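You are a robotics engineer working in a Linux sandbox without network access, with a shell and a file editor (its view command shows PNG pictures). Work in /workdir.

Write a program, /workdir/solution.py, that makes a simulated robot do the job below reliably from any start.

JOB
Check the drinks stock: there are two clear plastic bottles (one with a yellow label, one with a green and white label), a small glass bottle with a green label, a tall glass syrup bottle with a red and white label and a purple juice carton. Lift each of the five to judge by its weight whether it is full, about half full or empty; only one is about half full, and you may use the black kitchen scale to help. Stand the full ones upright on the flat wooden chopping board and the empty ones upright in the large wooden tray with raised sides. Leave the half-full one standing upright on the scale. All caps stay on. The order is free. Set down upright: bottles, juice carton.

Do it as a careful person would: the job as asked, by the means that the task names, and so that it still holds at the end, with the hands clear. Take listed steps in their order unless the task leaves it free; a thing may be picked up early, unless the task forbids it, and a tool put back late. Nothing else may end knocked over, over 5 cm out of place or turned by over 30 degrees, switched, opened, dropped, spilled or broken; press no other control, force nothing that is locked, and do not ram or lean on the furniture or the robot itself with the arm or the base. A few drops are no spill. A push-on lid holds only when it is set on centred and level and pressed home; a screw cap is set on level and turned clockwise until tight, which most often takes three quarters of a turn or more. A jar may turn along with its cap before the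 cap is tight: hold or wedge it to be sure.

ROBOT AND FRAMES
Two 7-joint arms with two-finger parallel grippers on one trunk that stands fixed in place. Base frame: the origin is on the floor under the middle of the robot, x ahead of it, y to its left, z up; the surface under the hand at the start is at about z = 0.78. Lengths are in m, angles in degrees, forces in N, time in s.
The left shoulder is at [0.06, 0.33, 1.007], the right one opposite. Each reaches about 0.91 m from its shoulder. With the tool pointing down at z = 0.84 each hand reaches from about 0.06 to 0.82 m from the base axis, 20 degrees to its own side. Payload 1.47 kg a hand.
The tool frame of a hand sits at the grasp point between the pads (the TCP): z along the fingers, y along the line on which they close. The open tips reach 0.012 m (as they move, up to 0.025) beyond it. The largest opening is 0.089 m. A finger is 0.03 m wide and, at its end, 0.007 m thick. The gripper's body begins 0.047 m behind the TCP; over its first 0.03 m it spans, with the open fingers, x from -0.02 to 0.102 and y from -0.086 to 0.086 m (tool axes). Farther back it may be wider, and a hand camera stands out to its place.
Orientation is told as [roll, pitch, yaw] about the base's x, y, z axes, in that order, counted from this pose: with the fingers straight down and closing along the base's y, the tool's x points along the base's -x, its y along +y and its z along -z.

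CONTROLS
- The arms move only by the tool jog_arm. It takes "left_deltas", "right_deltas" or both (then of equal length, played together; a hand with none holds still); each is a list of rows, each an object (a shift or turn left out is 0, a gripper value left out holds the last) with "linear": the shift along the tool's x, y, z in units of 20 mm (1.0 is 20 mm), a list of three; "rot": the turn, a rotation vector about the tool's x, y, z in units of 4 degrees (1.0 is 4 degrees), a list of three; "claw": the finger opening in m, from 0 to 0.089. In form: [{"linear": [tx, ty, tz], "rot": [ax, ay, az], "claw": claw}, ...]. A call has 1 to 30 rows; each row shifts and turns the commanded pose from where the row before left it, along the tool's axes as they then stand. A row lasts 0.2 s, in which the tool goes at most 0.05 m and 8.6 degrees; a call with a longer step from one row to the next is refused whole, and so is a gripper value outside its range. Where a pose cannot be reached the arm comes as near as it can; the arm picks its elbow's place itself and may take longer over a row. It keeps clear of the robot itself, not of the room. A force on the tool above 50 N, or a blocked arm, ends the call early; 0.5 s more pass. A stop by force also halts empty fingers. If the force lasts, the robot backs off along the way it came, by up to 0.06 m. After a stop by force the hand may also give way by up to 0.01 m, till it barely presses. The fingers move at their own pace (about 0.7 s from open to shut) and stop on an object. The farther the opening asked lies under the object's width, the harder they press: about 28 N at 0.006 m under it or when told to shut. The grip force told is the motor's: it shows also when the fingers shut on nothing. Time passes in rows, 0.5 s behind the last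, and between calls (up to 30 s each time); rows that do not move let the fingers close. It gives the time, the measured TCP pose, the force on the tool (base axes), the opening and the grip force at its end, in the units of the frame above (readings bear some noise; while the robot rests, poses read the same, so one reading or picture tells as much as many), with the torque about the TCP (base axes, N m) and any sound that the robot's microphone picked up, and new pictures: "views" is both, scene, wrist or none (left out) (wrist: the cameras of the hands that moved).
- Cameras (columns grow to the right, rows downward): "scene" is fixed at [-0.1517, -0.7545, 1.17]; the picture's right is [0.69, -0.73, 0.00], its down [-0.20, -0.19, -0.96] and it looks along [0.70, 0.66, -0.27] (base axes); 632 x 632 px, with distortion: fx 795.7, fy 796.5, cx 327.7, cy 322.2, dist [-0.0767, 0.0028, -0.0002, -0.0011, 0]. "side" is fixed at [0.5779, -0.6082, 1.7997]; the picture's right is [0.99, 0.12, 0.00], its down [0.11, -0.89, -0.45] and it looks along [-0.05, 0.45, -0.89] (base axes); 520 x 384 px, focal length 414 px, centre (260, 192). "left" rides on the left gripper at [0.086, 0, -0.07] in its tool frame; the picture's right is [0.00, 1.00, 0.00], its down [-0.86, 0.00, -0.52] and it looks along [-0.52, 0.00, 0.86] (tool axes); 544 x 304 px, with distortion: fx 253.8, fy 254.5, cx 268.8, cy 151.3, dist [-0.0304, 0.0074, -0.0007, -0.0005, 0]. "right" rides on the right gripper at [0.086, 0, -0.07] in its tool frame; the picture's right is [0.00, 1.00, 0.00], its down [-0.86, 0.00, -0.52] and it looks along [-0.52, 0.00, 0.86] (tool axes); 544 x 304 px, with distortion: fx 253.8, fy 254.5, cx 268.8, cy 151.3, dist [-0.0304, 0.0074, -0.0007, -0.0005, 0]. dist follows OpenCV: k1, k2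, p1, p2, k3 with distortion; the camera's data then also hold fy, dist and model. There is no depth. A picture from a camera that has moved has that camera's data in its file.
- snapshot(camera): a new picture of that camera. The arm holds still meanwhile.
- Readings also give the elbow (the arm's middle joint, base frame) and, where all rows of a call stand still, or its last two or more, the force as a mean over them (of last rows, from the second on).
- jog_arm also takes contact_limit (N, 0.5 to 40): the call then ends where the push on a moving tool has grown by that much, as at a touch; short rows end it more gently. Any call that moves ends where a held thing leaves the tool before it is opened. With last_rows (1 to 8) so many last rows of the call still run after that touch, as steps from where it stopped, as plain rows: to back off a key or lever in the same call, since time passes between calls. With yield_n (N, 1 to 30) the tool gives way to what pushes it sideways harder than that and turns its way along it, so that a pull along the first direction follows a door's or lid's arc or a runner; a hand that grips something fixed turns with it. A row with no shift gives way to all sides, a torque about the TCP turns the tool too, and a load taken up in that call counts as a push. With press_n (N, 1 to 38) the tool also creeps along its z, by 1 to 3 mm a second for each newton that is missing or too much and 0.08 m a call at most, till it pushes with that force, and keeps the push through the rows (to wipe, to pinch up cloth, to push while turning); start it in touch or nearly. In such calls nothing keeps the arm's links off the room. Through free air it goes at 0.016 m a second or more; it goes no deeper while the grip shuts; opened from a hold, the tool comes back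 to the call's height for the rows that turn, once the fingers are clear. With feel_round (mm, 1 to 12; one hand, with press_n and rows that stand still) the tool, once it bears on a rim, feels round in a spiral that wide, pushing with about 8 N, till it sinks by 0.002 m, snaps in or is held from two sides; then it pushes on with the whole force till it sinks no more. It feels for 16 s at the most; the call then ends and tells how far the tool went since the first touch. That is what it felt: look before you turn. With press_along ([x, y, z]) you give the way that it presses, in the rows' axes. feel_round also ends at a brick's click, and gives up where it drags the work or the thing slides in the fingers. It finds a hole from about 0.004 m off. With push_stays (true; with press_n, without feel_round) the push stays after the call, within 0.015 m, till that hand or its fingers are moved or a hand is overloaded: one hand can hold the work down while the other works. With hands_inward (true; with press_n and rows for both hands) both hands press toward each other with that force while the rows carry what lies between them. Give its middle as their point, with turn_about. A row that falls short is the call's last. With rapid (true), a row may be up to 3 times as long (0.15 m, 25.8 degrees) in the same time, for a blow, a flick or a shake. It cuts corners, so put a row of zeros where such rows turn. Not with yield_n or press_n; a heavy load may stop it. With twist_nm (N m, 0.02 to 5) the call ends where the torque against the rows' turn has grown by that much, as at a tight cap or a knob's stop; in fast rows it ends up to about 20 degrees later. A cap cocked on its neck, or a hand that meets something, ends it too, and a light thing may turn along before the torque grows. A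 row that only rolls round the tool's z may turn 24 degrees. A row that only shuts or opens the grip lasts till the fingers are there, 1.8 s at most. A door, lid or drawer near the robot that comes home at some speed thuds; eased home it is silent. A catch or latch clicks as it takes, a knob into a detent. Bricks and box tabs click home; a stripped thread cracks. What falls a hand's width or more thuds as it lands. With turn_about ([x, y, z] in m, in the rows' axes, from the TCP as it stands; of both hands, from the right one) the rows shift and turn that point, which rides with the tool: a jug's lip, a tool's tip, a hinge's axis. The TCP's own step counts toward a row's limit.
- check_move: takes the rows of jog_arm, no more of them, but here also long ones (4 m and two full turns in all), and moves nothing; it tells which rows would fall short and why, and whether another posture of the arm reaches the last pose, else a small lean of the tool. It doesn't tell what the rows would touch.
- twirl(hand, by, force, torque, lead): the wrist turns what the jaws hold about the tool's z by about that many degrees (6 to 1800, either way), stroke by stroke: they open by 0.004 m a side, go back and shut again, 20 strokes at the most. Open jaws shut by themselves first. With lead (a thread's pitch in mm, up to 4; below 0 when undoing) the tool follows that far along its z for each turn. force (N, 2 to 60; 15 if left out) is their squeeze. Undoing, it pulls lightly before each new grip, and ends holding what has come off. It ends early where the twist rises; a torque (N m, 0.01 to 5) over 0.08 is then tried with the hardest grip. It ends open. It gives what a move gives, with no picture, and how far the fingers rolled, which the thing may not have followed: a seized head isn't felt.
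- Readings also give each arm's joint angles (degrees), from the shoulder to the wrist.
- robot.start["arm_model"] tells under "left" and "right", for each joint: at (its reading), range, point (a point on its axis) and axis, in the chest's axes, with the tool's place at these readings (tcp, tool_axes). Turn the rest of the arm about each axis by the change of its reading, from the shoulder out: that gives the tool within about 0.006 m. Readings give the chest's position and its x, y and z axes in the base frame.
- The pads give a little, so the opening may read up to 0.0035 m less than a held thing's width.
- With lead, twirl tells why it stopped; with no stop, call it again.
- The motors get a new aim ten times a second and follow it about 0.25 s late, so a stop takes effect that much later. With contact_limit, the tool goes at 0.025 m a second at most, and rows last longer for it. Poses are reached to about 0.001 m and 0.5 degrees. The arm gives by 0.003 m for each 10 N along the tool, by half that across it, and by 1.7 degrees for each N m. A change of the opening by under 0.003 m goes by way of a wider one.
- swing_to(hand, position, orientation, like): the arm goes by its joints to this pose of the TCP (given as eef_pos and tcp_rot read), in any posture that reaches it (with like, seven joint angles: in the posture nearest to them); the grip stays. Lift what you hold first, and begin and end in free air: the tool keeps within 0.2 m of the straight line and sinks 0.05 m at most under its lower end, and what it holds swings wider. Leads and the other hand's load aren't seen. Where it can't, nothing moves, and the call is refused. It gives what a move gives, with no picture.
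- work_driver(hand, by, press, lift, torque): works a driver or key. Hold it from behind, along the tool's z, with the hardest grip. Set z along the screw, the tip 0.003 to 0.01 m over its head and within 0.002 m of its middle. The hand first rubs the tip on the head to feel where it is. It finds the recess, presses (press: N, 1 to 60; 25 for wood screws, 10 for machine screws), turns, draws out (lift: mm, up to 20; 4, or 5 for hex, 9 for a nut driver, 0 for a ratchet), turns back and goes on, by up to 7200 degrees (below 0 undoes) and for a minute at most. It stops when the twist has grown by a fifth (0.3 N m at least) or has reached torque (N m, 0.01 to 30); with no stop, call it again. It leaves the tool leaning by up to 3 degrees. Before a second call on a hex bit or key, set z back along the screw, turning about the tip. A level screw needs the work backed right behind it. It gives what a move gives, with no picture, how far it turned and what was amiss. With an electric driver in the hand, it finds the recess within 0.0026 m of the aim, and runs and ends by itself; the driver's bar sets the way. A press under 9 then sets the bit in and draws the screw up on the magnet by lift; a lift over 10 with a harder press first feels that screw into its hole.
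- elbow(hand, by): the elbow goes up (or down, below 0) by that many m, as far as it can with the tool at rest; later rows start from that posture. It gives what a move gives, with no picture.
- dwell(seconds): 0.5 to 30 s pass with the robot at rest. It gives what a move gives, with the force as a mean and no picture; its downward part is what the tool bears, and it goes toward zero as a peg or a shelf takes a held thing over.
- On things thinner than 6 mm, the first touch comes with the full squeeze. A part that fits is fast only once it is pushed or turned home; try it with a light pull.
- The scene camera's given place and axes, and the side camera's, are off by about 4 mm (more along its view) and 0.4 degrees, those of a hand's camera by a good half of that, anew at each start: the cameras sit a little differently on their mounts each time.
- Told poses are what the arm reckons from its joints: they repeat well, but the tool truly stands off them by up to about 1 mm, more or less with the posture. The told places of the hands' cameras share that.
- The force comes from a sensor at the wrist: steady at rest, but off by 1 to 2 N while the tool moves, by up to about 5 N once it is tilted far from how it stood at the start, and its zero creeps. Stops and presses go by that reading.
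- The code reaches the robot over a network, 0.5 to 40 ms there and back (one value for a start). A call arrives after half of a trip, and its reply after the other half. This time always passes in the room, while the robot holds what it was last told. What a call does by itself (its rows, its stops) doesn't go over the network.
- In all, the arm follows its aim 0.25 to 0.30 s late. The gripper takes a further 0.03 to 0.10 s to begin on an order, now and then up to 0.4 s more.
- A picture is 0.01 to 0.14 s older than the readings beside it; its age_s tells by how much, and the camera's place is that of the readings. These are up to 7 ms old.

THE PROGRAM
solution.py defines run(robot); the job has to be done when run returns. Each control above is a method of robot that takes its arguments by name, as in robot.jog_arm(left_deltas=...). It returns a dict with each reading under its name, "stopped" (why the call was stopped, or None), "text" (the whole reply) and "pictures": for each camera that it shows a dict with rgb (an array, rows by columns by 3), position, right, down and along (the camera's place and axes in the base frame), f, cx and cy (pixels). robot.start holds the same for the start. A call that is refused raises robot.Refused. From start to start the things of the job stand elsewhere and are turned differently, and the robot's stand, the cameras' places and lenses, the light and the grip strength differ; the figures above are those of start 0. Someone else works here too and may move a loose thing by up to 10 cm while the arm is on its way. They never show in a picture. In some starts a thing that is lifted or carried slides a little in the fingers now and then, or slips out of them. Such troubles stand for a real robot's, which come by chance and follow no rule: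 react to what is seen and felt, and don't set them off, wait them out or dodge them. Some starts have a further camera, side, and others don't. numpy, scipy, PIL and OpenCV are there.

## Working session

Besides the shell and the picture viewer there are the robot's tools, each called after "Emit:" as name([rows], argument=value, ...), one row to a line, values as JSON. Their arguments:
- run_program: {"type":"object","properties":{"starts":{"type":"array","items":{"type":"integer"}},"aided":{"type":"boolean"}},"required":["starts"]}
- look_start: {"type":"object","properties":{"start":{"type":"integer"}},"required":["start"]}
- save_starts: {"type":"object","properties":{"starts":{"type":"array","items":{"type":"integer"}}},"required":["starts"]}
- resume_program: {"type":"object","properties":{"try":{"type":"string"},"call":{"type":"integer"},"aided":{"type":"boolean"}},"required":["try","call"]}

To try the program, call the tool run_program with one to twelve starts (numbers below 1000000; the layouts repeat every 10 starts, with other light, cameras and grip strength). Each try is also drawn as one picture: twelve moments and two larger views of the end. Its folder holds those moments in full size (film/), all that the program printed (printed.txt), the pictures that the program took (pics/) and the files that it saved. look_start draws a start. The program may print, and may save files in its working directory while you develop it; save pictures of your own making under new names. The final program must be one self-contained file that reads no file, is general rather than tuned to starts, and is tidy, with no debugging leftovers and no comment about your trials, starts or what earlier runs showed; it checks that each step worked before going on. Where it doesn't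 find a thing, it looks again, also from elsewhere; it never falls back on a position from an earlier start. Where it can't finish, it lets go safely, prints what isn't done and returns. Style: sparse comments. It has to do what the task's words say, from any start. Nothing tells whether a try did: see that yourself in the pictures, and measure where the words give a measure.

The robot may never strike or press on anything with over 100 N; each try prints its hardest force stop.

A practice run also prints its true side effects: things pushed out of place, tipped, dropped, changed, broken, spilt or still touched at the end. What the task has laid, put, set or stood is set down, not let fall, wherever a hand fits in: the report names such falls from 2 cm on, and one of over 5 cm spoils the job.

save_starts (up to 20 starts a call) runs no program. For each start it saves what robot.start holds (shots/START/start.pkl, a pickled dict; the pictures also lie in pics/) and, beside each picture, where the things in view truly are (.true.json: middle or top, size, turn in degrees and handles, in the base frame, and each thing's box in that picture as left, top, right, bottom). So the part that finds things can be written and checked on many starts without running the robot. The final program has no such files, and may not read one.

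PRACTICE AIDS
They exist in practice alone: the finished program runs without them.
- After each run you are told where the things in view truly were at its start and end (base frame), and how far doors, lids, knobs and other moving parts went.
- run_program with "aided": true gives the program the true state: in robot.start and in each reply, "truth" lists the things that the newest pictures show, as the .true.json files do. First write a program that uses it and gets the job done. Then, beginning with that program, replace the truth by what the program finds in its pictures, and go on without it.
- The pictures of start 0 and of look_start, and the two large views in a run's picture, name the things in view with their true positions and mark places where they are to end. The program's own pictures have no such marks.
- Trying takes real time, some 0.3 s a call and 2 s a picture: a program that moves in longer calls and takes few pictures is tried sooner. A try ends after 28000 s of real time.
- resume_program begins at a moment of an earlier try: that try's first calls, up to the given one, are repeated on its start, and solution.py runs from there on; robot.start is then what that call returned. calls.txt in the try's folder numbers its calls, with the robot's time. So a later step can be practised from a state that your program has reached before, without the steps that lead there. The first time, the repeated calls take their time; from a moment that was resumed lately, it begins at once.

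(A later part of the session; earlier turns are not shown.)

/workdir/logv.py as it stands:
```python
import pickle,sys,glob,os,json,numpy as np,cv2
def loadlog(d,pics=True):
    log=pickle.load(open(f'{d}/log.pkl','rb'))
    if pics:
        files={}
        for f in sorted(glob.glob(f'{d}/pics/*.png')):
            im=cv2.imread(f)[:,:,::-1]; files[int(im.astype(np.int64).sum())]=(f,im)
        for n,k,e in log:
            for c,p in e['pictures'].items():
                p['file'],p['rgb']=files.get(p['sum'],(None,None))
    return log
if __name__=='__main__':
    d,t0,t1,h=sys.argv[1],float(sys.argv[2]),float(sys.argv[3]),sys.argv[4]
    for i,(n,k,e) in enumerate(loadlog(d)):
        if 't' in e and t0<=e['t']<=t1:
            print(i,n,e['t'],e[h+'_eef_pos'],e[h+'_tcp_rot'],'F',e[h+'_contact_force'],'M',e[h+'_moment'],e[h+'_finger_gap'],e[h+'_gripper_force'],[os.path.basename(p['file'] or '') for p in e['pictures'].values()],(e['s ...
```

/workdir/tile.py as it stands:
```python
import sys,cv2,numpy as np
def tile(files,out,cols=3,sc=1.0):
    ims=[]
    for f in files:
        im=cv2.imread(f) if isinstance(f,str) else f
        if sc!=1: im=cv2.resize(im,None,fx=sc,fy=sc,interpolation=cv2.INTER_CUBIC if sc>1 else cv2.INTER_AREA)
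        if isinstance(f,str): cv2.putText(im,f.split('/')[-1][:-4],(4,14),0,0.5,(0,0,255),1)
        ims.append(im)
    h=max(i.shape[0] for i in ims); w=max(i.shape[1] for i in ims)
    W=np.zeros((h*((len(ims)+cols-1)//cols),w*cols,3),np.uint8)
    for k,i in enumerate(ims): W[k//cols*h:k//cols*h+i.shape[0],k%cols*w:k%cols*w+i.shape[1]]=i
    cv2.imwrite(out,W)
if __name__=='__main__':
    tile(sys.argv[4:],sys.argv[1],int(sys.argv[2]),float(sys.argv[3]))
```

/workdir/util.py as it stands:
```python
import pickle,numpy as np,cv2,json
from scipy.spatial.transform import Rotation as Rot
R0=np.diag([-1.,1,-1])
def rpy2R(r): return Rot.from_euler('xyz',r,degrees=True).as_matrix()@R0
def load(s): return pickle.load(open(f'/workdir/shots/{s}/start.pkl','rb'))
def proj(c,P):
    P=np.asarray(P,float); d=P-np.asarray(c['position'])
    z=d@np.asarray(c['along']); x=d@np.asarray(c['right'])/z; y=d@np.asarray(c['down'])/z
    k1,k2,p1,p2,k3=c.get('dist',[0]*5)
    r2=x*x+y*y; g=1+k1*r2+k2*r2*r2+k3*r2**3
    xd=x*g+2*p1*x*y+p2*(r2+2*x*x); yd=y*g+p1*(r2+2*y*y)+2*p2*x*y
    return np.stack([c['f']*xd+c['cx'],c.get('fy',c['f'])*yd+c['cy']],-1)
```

```bash
cd /workdir; ls runs/005_start3 runs/005_start3/pics | head -100; python -c "
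from logv import *
log=loadlog('runs/005_start3')
for i,(n,k,e) in enumerate(log):
    if e['pictures']: print(i,n,e.get('t'),{c:(os.path.basename(p['file'] or ''),p.get('age_s')) for c,p in e['pictures'].items()})
e=log[4][2]
print(e.keys())
print({k:v for k,v in list(e['pictures'].values())[0].items() if k!='rgb'})
print(e['truth'])
"
```

```text
runs/005_start3:
calls.txt
film
film.png
log.pkl
pics
printed.txt
solution.py

runs/005_start3/pics:
000_left.json
000_left.png
000_right.json
000_right.png
000_scene.json
000_scene.png
000_side.json
000_side.png
005_left.json
005_left.png
005_right.json
005_right.png
006_left.json
006_left.png
006_right.json
006_right.png
008_left.json
008_left.png
010_right.json
010_right.png
011_right.json
011_right.png
012_right.json
012_right.png
016_right.json
016_right.png
020_right.json
020_right.png
022_left.json
022_left.png
028_right.json
028_right.png
030_right.json
030_right.png
031_right.json
031_right.png
033_right.json
033_right.png
037_right.json
037_right.png
040_right.json
040_right.png
042_left.json
042_left.png
048_right.json
048_right.png
050_right.json
050_right.png
051_right.json
051_right.png
053_right.json
053_right.png
057_right.json
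057_right.png
062_right.json
062_right.png
063_left.json
063_left.png
069_right.json
069_right.png
071_right.json
071_right.png
072_right.json
072_right.png
074_right.json
074_right.png
077_right.json
077_right.png
081_right.json
081_right.png
083_left.json
083_left.png
089_right.json
089_right.png
090_right.json
090_right.png
091_right.json
091_right.png
093_right.json
093_right.png
096_right.json
096_right.png
100_right.json
100_right.png
102_left.json
102_left.png
107_right.json
107_right.png
109_left.json
109_left.png
0 start 0.0 {'scene': ('000_scene.png', 0.026), 'right': ('000_right.png', 0.021), 'left': ('000_left.png', 0.038), 'side': ('000_side.png', 0.025)}
4 jog_arm 11.4 {'right': ('005_right.png', 0.027), 'left': ('005_left.png', 0.044)}
5 jog_arm 14.3 {'right': ('006_right.png', 0.033), 'left': ('006_left.png', 0.051)}
6 jog_arm 19.4 {'left': ('008_left.png', 0.051)}
7 jog_arm 21.9 {'right': ('010_right.png', 0.024)}
8 jog_arm 24.3 {'right': ('011_right.png', 0.024)}
9 jog_arm 26.3 {'right': ('012_right.png', 0.025)}
12 jog_arm 31.1 {'right': ('016_right.png', 0.039)}
15 jog_arm 38.5 {'right': ('020_right.png', 0.024)}
16 snapshot None {'left': ('022_left.png', 0.051)}
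21 jog_arm 49.6 {'right': ('028_right.png', 0.04)}
22 jog_arm 52.8 {'right': ('030_right.png', 0.02)}
23 jog_arm 55.0 {'right': ('031_right.png', 0.044)}
24 jog_arm 57.0 {'right': ('033_right.png', 0.045)}
27 jog_arm 62.4 {'right': ('037_right.png', 0.048)}
30 jog_arm 69.8 {'right': ('040_right.png', 0.046)}
31 snapshot None {'left': ('042_left.png', 0.05)}
36 jog_arm 80.8 {'right': ('048_right.png', 0.022)}
37 jog_arm 83.7 {'right': ('050_right.png', 0.049)}
38 jog_arm 85.9 {'right': ('051_right.png', 0.05)}
39 jog_arm 88.3 {'right': ('053_right.png', 0.04)}
42 jog_arm 92.9 {'right': ('057_right.png', 0.021)}
46 jog_arm 104.7 {'right': ('062_right.png', 0.04)}
47 snapshot None {'left': ('063_left.png', 0.034)}
52 jog_arm 114.4 {'right': ('069_right.png', 0.045)}
53 jog_arm 118.6 {'right': ('071_right.png', 0.04)}
54 jog_arm 121.4 {'right': ('072_right.png', 0.04)}
55 jog_arm 123.4 {'right': ('074_right.png', 0.031)}
58 jog_arm 128.4 {'right': ('077_right.png', 0.021)}
61 jog_arm 136.9 {'right': ('081_right.png', 0.048)}
62 snapshot None {'left': ('083_left.png', 0.052)}
67 jog_arm 147.3 {'right': ('089_right.png', 0.028)}
68 jog_arm 151.6 {'right': ('090_right.png', 0.04)}
69 jog_arm 152.9 {'right': ('091_right.png', 0.031)}
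70 jog_arm 155.7 {'right': ('093_right.png', 0.021)}
73 jog_arm 161.6 {'right': ('096_right.png', 0.051)}
76 jog_arm 170.8 {'right': ('100_right.png', 0.02)}
77 snapshot None {'left': ('102_left.png', 0.047)}
82 jog_arm 180.7 {'right': ('107_right.png', 0.051)}
83 jog_arm 184.1 {'right': ('109_right.png', 0.04), 'left': ('109_left.png', 0.025)}
dict_keys(['stopped', 'text', 't', 'left_eef_pos', 'left_tcp_rot', 'left_contact_force', 'left_moment', 'left_finger_gap', 'left_gripper_force', 'left_joint angles', 'left_elbow', 'right_eef_pos', 'right_tcp_rot', 'right_contact_force', 'right_moment', 'right_finger_gap', 'right_gripper_force', 'right_joint angles', 'right_elbow', "left joints allow a turn about the tool's z of", "right joints allow a turn about the tool's z of", 'chest position', 'chest axes', 'head pan, tilt', 'truth', 'pictures'])
{'position': array([ 0.4415, -0.2304,  1.4018]), 'right': array([ 0.1775, -0.9842,  0.0018]), 'down': array([-0.9827, -0.1771,  0.054 ]), 'along': array([-0.0527, -0.0113, -0.9985]), 'f': 253.8, 'cx': 268.8, 'cy': 151.3, 'fy': 254.5, 'dist': array([-0.0304,  0.0074, -0.0007, -0.0005,  0.    ]), 'model': 'radial', 'age_s': 0.027, 'sum': 54111609, 'file': 'runs/005_start3/pics/005_right.png'}
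[{'name': 'soda water bottle', 'centre': [0.47, -0.119, 0.886], 'size': [0.064, 0.064, 0.213], 'yaw': -92.0, 'tilt': 0, 'foot_top_z': [0.78, 0.993]}, {'name': 'tray', 'top': [0.576, -0.365, 0.789], 'size': [0.428, 0.278], 'yaw': 7.0}, {'name': 'lemonade bottle', 'centre': [0.6, -0.11, 0.896], 'size': [0.066, 0.066, 0.233], 'yaw': -90.0, 'tilt': 0, 'foot_top_z': [0.78, 1.013]}, {'name': 'amber soda bottle', 'centre': [0.687, -0.009, 0.862], 'size': [0.054, 0.054, 0.165], 'yaw': 98.0, 'tilt': 0, 'foot_top_z': [0.78, 0.945]}, {'name': 'board', 'top': [0.459, 0.297, 0.796], 'size': [0.258, 0.198], 'yaw': 103.0}, {'name': 'juice carton', 'centre': [0.692, -0.115, 0.896], 'size': [0.069, 0.069, 0.233], 'yaw': -14.0, 'tilt': 0, 'foot_top_z': [0.78, 1.013]}, {'name': 'grenadine bottle', 'centre': [0.842, -0.046, 0.929], 'size': [0.072, 0.072, 0.298], 'yaw': 69.0, 'tilt': 0, 'foot_top_z': [0.78, 1.078]}, {'name': 'kitchen scale pan', 'top': [0.488, 0.03, 0.798], 'size': [0.146, 0.14], 'yaw': -90.0}, {'name': 'lid', 'centre': [0.47, -0.119, 0.99], 'size': [0.032, 0.032, 0.013], 'yaw': -92.0, 'tilt': 0, 'foot_top_z': [0.983, 0.996]}, {'name': 'lid', 'centre': [0.6, -0.11, 1.008], 'size': [0.032, 0.032, 0.016], 'yaw': -90.0, 'tilt': 0, 'foot_top_z': [1.0, 1.016]}, {'name': 'lid', 'centre': [0.692, -0.115, 1.011], 'size': [0.027, 0.027, 0.011], 'yaw': -14.0, 'tilt': 0, 'foot_top_z': [1.005, 1.016]}]
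```

View /workdir/start0/pics/000_side.png

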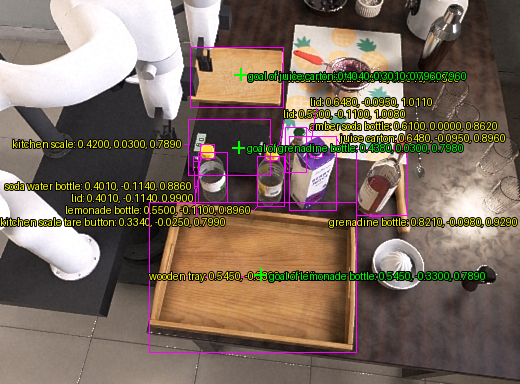

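```bash
cd /workdir; python tile.py v/s1.png 4 0.9 $(for s in 3 4 5 6 7; do echo runs/005_start$s/pics/005_left.png runs/005_start$s/pics/005_right.png runs/005_start$s/pics/006_left.png runs/005_start$s/pics/006_right.png; done); python tile.py v/s2.png 4 0.9 $(for s in 8 9 10 11 12; do echo runs/005_start$s/pics/005_left.png runs/005_start$s/pics/005_right.png runs/005_start$s/pics/006_left.png runs/005_start$s/pics/006_right.png; done)
```

```text
[ WARN:0@0.057] global loadsave.cpp:275 findDecoder imread_('runs/005_start4/pics/006_left.png'): can't open/read file: check file path/integrity
Traceback (most recent call last):
  File "/workdir/tile.py", line 14, in <module>
    tile(sys.argv[4:],sys.argv[1],int(sys.argv[2]),float(sys.argv[3]))
    ~~~~^^^^^^^^^^^^^^^^^^^^^^^^^^^^^^^^^^^^^^^^^^^^^^^^^^^^^^^^^^^^^^
  File "/workdir/tile.py", line 6, in tile
    if sc!=1: im=cv2.resize(im,None,fx=sc,fy=sc,interpolation=cv2.INTER_CUBIC if sc>1 else cv2.INTER_AREA)
                 ~~~~~~~~~~^^^^^^^^^^^^^^^^^^^^^^^^^^^^^^^^^^^^^^^^^^^^^^^^^^^^^^^^^^^^^^^^^^^^^^^^^^^^^^^
cv2.error: OpenCV(4.12.0) /io/opencv/modules/imgproc/src/resize.cpp:4208: error: (-215:Assertion failed) !ssize.empty() in function 'resize'

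[ WARN:0@0.087] global loadsave.cpp:275 findDecoder imread_('runs/005_start10/pics/006_left.png'): can't open/read file: check file path/integrity
Traceback (most recent call last):
  File "/workdir/tile.py", line 14, in <module>
    tile(sys.argv[4:],sys.argv[1],int(sys.argv[2]),float(sys.argv[3]))
    ~~~~^^^^^^^^^^^^^^^^^^^^^^^^^^^^^^^^^^^^^^^^^^^^^^^^^^^^^^^^^^^^^^
  File "/workdir/tile.py", line 6, in tile
    if sc!=1: im=cv2.resize(im,None,fx=sc,fy=sc,interpolation=cv2.INTER_CUBIC if sc>1 else cv2.INTER_AREA)
                 ~~~~~~~~~~^^^^^^^^^^^^^^^^^^^^^^^^^^^^^^^^^^^^^^^^^^^^^^^^^^^^^^^^^^^^^^^^^^^^^^^^^^^^^^^
cv2.error: OpenCV(4.12.0) /io/opencv/modules/imgproc/src/resize.cpp:4208: error: (-215:Assertion failed) !ssize.empty() in function 'resize'
```

View /workdir/v/s1.png

```text
The path /workdir/v/s1.png does not exist. Please provide a valid path.
```

View /workdir/v/s2.png

```text
The path /workdir/v/s2.png does not exist. Please provide a valid path.
```

```bash
cd /workdir; cat > sv.py <<'E'
import sys
from logv import *
from tile import tile
out=sys.argv[1]; ims=[]
for d in sys.argv[2:]:
    log=loadlog(d)
    for i in (4,5):
        for c in ('left','right'): ims.append(log[i][2]['pictures'][c]['file'])
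tile(ims,out,4,0.9)
E
python sv.py v/s1.png runs/005_start{3,4,5,6,7}; python sv.py v/s2.png runs/005_start{8,9,10,11,12}
```

```text
(no output)
```

View /workdir/v/s1.png

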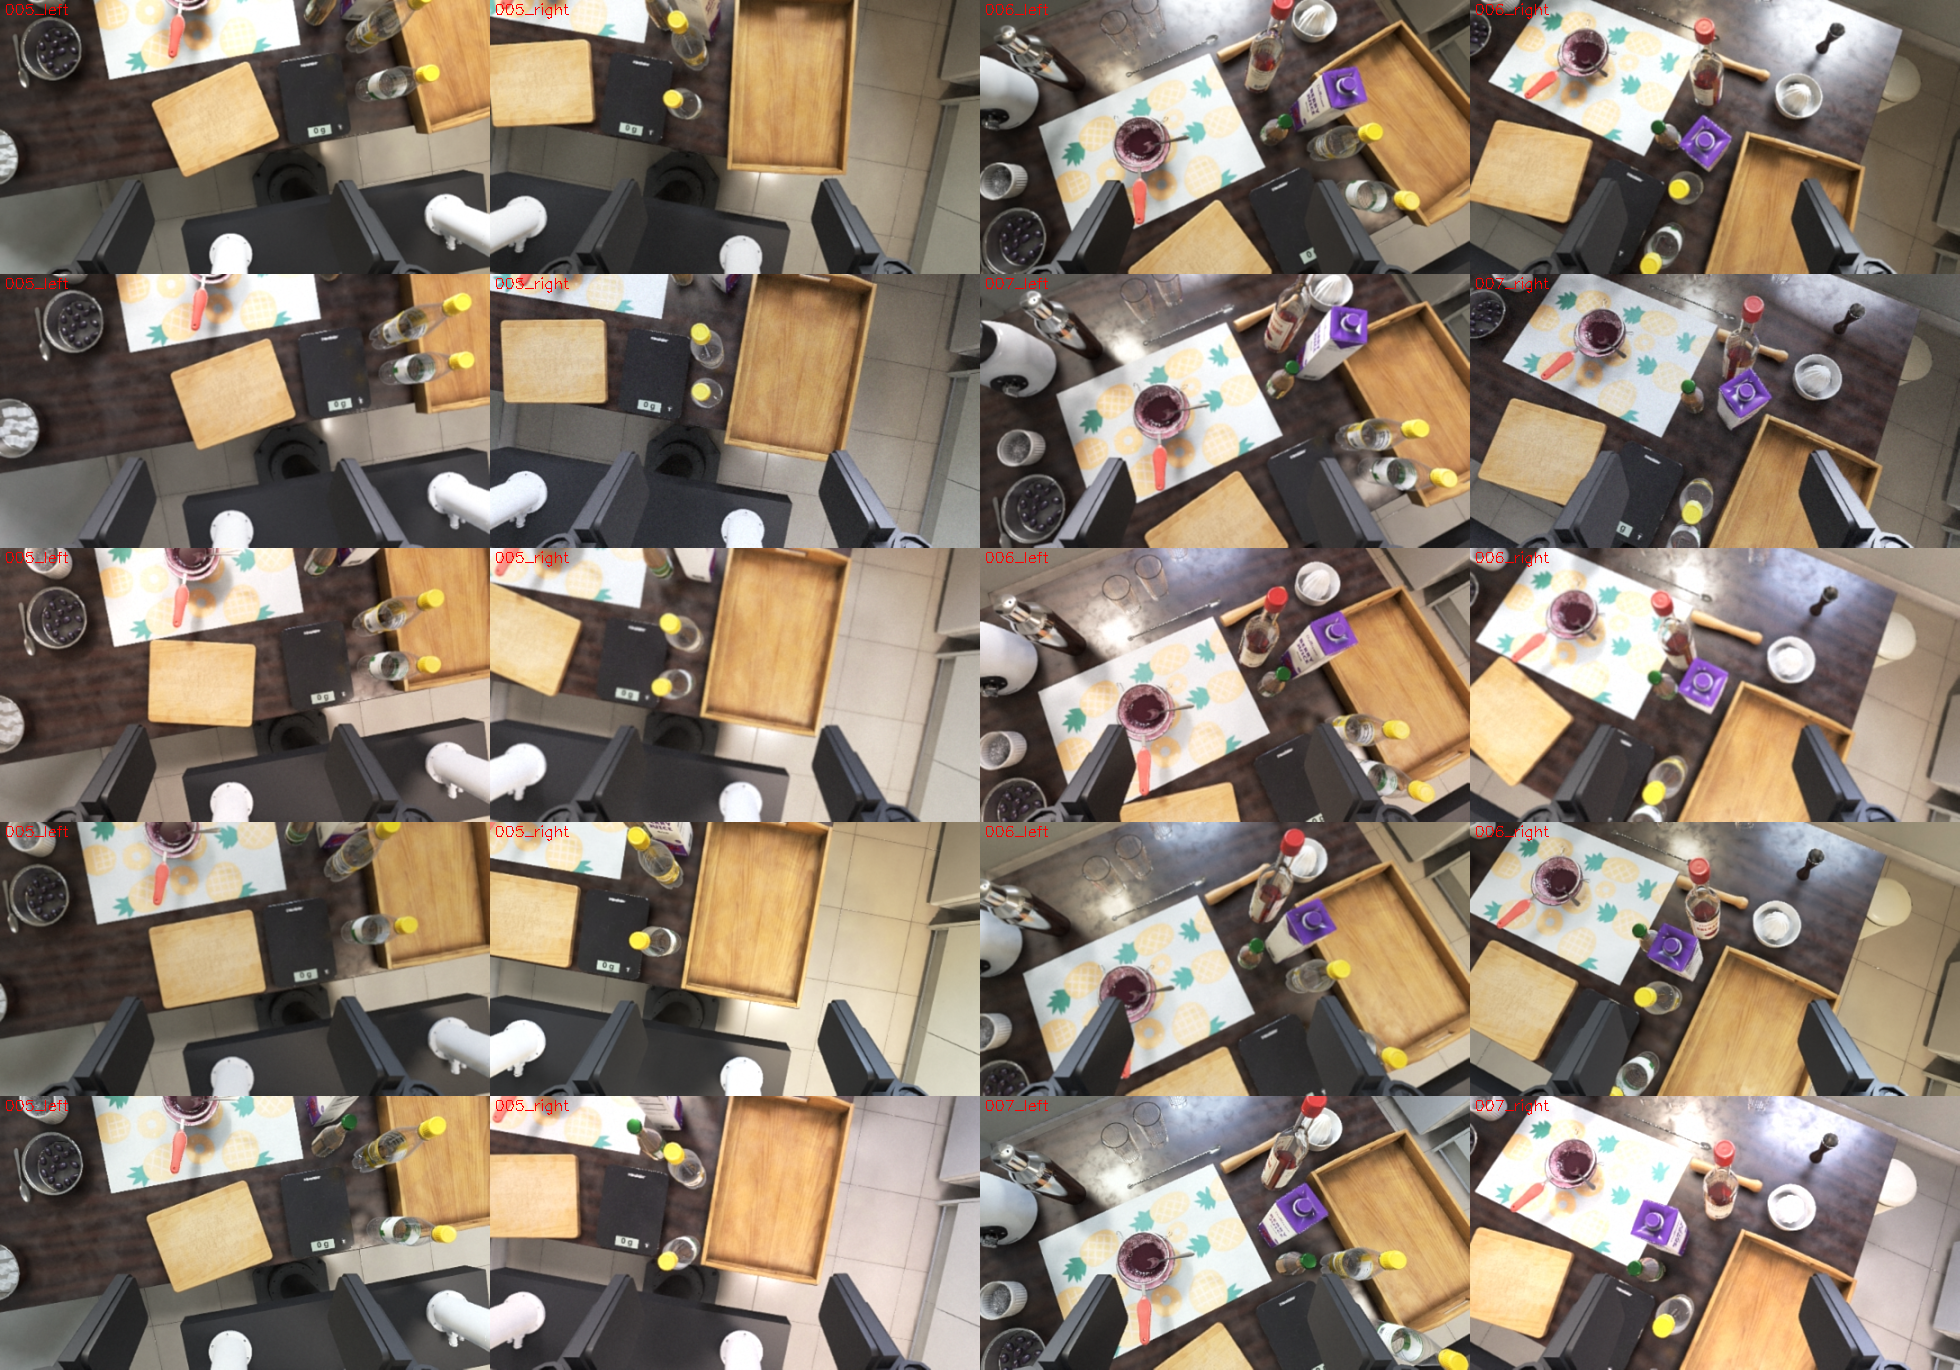

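View /workdir/v/s2.png

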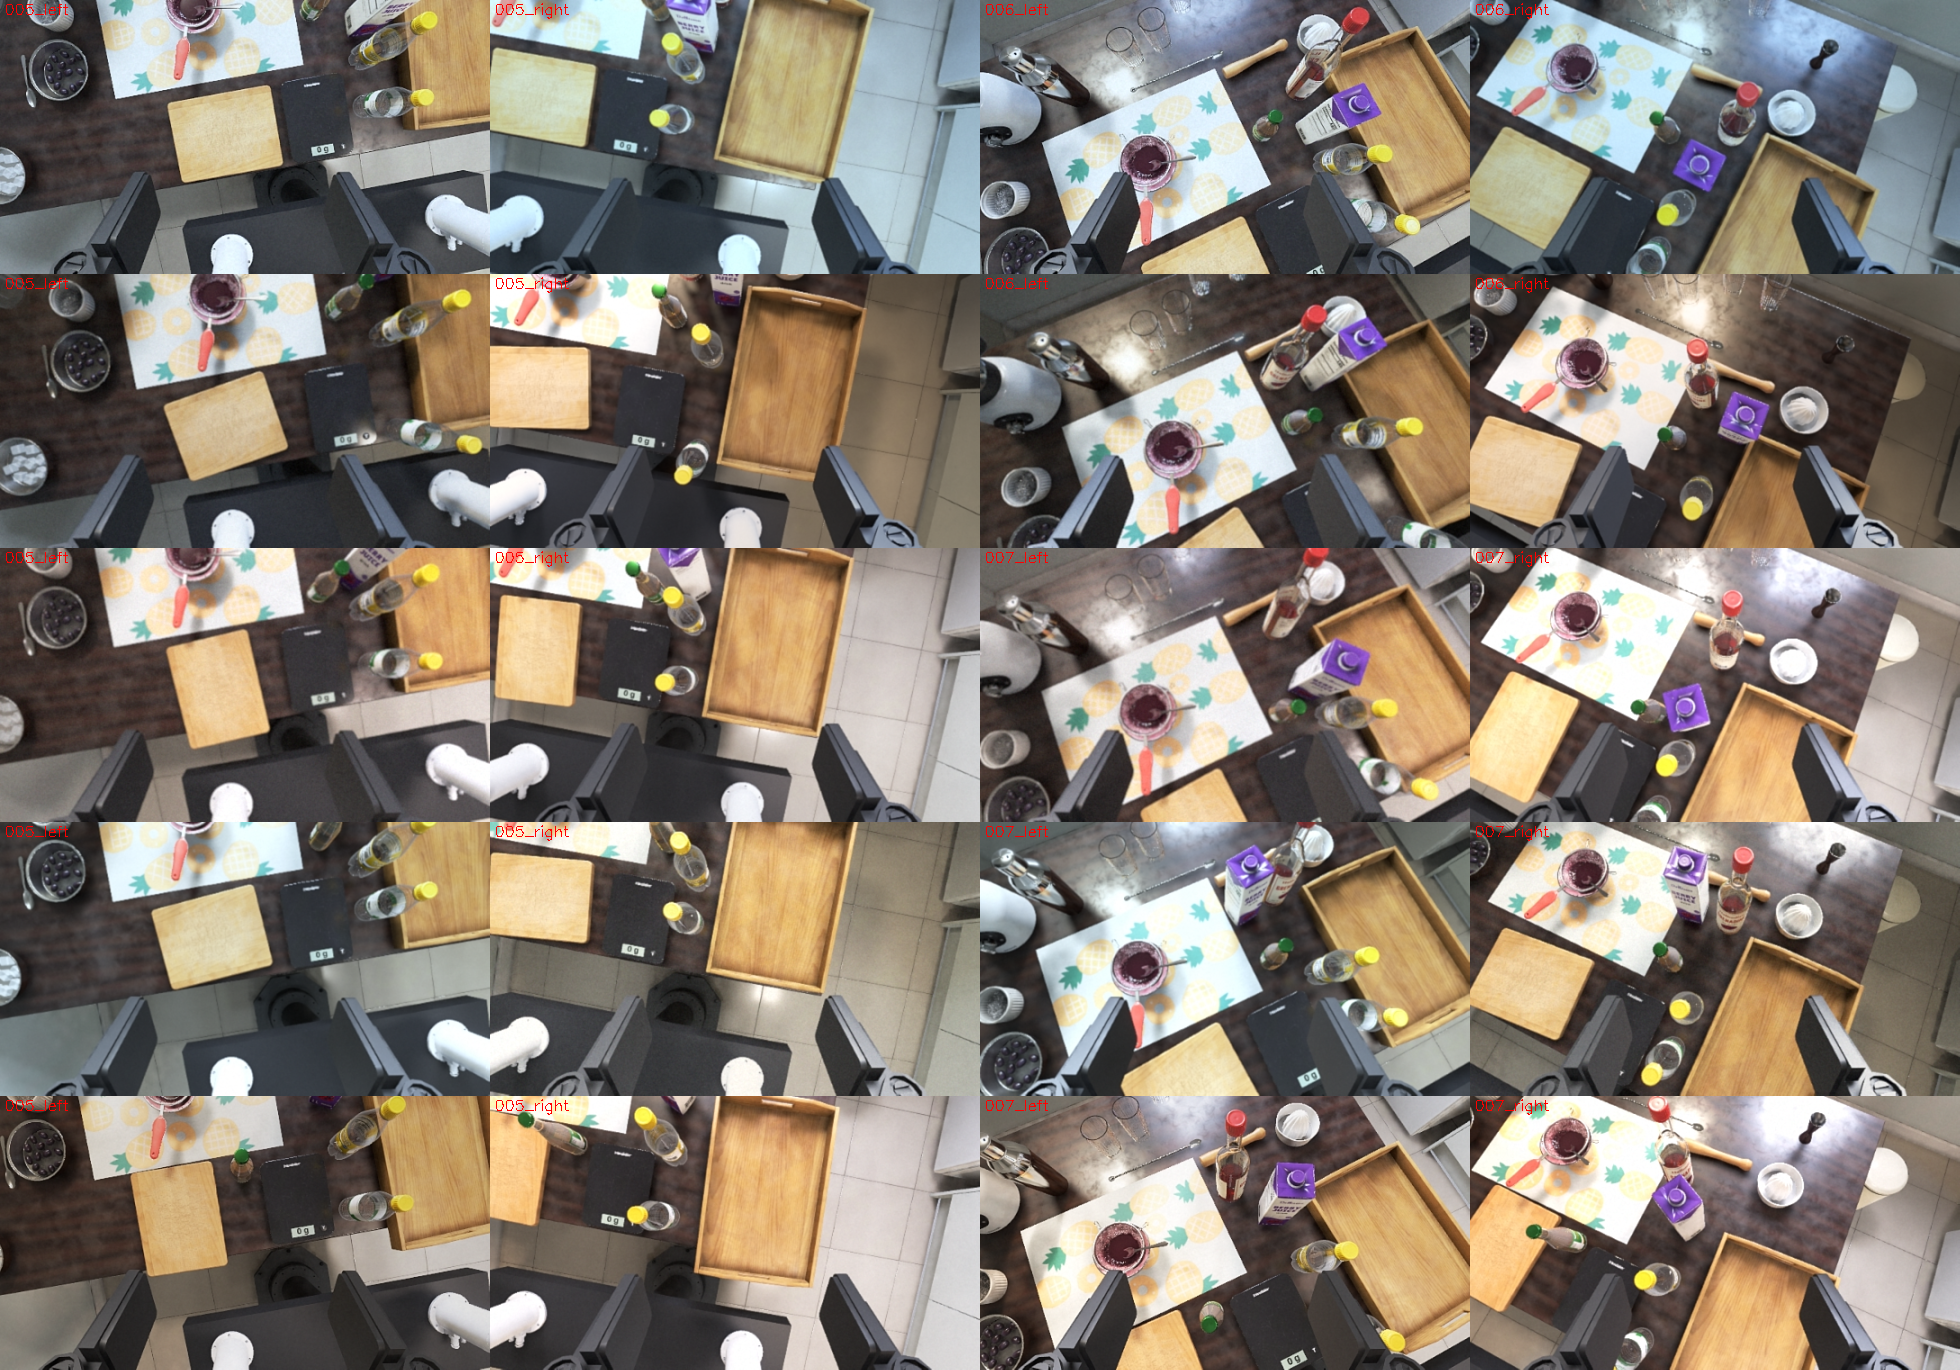

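```bash
cd /workdir; cat > data.py <<'E'
import glob,pickle,os,numpy as np
from logv import loadlog
N={'soda water bottle':0,'lemonade bottle':1,'amber soda bottle':2,'juice carton':3,'grenadine bottle':4}
def things(e):
    tr=e.get('truth') or []
    return tr['things'] if isinstance(tr,dict) else tr
def frames(d):
    """yield (index, call name, reply, hand, picture, state) with the last known truth"""
    log=loadlog(d); st={}; last=log[0][2]
    for i,(n,k,e) in enumerate(log):
        for t in things(e): st[t['name']]=t
        if 't' in e and 'left_finger_gap' in e: last=e
        for c,p in e['pictures'].items():
            if c in('left','right') and p['rgb'] is not None and i>0: yield i,n,last,c,p,dict(st),{t['name'] for t in things(e)}
RUNS=sorted(glob.glob('runs/003_*'))+sorted(glob.glob('runs/005_*'),key=lambda s:int(s.split('start')[1]))
E
cat > col.py <<'E'
from data import *
from util import proj
import cv2
H=[.216,.236,.166,.236,.301]
np.set_printoptions(precision=2,suppress=True,linewidth=200)
def samp(p,P,r=1):
    uv=proj(p,P)
    if (np.asarray(P)-p['position'])@p['along']<0.05: return None
    u,v=np.round(uv).astype(int)
    if not(3<u<540 and 3<v<190): return None
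    return np.median(p['rgb'][v-r:v+r+1,u-r:u+r+1].reshape(-1,3),0)
for d in RUNS:
    acc={}
    for i,n,e,c,p,st,seen in frames(d):
        if i>8: break
        for nm,k in N.items():
            if nm in st:
                t=st[nm]; s=samp(p,[*t['centre'][:2],t['foot_top_z'][0]+H[k]])
                if s is not None: acc.setdefault((c,'YYGPR'[k]),[]).append(s)
        for nm in('board','tray'):
            if nm in st:
                s=samp(p,st[nm]['top'],5)
                if s is not None: acc.setdefault((c,nm[0]),[]).append(s)
        im=p['rgb'].reshape(-1,3).astype(float); 
        ok=(im.max(1)<250)&(im.min(1)>25)
        l=np.log(im[ok]); ch=np.c_[l[:,0]-l[:,1],l[:,2]-l[:,1]]
        acc.setdefault((c,'f'),[]).append(np.median(np.r_[p['rgb'][230:270,115:150].reshape(-1,3),p['rgb'][230:270,395:425].reshape(-1,3)],0))
    for c in('left','right'):
        print(d[-7:],c[0],' '.join('%s%s'%(k,np.median(acc[c,k],0).astype(int)) for k in 'YGPRbtf' if (c,k) in acc))
E
python col.py
```

```text
_start0 l Y[217 204  60] G[31 76 33] P[114  66 167] b[203 178 134] t[182 136  81] f[71 70 73]
_start0 r Y[231 218 103] G[ 47 104  46] P[138  90 181] R[208 117 113] b[213 186 139] t[202 159  98] f[94 91 92]
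_start1 l Y[255 255 101] G[173 255 197] P[103  69 165] b[228 201 156] t[182 137  88] f[62 63 70]
_start1 r Y[255 250  92] G[33 78 35] P[186 164 206] R[232 103 106] b[227 192 146] t[203 147  92] f[60 59 62]
_start2 l Y[254 254  88] G[ 66 144  69] P[186 154 240] R[251 109 121] b[254 249 199] t[224 167 104] f[80 84 94]
_start2 r Y[246 251 119] G[38 93 44] P[142 101 220] R[238 231 229] b[221 212 178] t[212 183 119] f[72 83 93]
_start3 l Y[251 243  64] G[30 75 33] P[138  84 199] b[221 193 144] t[216 162  93] f[78 79 79]
_start3 r Y[252 241  97] G[136 168 135] P[137  85 198] R[250 168 148] b[233 205 154] t[214 168 100] f[75 74 75]
_start4 l Y[254 250  89] G[37 90 42] P[149  88 215] b[230 198 154] t[214 158  95] f[101 100 107]
_start4 r Y[229 224 113] G[42 96 44] P[140  88 202] R[215 119 126] b[211 188 152] t[187 143  87] f[89 90 98]
_start5 l Y[250 230  92] G[121 227 114] P[184 131 224] R[228  69  68] b[244 211 163] t[207 149  84] f[70 66 68]
_start5 r Y[254 244 111] G[ 51 108  50] P[166 102 224] R[252 144 138] b[247 221 174] t[215 165 102] f[84 85 92]
_start6 l Y[247 233  90] G[105 168 101] P[148 122 193] R[219  72  72] b[208 183 140] t[190 143  83] f[57 59 62]
_start6 r Y[254 240  70] G[42 90 39] P[105  67 157] R[226 131 118] b[236 210 161] t[203 157  93] f[79 83 87]
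_start7 l Y[255 244  93] G[39 94 45] P[128  81 189] R[235  77  76] b[230 207 160] t[216 170 103] f[48 48 46]
_start7 r Y[255 253 109] G[ 57 123  59] P[206 172 237] R[255 160 156] b[252 219 173] t[244 187 117] f[70 68 74]
_start8 l Y[229 230  82] G[ 40 103  54] P[121  81 200] R[211  70  73] b[219 207 171] t[196 162 104] f[78 85 96]
_start8 r Y[221 244 124] G[ 41 107  55] P[135 118 225] R[192  86  95] b[205 214 187] t[194 181 124] f[69 82 90]
_start9 l Y[241 234  72] G[29 75 37] P[133  84 219] R[231  75  79] b[214 192 156] t[176 133  81] f[76 84 97]
_start9 r Y[241 228  85] G[ 54 113  47] P[141  92 201] R[244 127 116] b[245 214 174] t[187 137  82] f[ 99 101 108]
start10 l Y[255 238  86] G[ 43 100  47] P[136  83 194] b[225 194 149] t[221 168 105] f[74 73 76]
start10 r Y[255 243  86] G[ 52 114  52] P[156 102 215] R[252 142 142] b[245 213 163] t[224 174 108] f[91 91 97]
start11 l Y[240 240  86] G[180 232 200] P[159 118 238] b[219 208 171] t[186 151  93] f[79 87 94]
start11 r Y[254 253 150] G[40 95 41] P[225 201 238] R[251 133 133] b[239 211 163] t[229 183 112] f[128 130 134]
start12 l Y[218 200  75] G[43 94 41] P[171 142 203] R[229 102 106] b[211 176 122] t[189 143  85] f[51 49 50]
start12 r Y[254 242  72] G[46 96 43] P[153  97 210] R[255 233 219] b[250 202 139] t[223 169 105] f[88 87 93]
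```

```bash
cd /workdir; cat > crops.py <<'E'
from data import *
from util import proj
import cv2,sys
from tile import tile
H=[.216,.236,.166,.236,.301]
k0=int(sys.argv[1]); nm=[n for n in N if N[n]==k0][0]
rows=[]
for d in RUNS:
    ims=[]
    for i,n,e,c,p,st,seen in frames(d):
        if nm not in st: continue
        t=st[nm]; P=np.array([*t['centre'][:2],t['foot_top_z'][0]+H[k0]-0.008])
        z=(P-p['position'])@p['along']
        if z<0.05: continue
        u,v=proj(p,P)
        if not(5<u<539 and 5<v<280): continue
        w=int(254*0.08/z*(1.6 if k0==3 else 1))
        im=cv2.getRectSubPix(np.ascontiguousarray(p['rgb'][:,:,::-1]),(w,w),(u,v))
        im=cv2.resize(im,(76,76),interpolation=cv2.INTER_CUBIC if w<76 else cv2.INTER_AREA)
        ims.append(im)
    ims=ims[:24]; ims+= [np.zeros((76,76,3),np.uint8)]*(24-len(ims))
    rows+=ims
tile(rows,f'v/c{k0}.png',24)
E
for k in 2 4; do python crops.py $k; done
```

```text
(no output)
```

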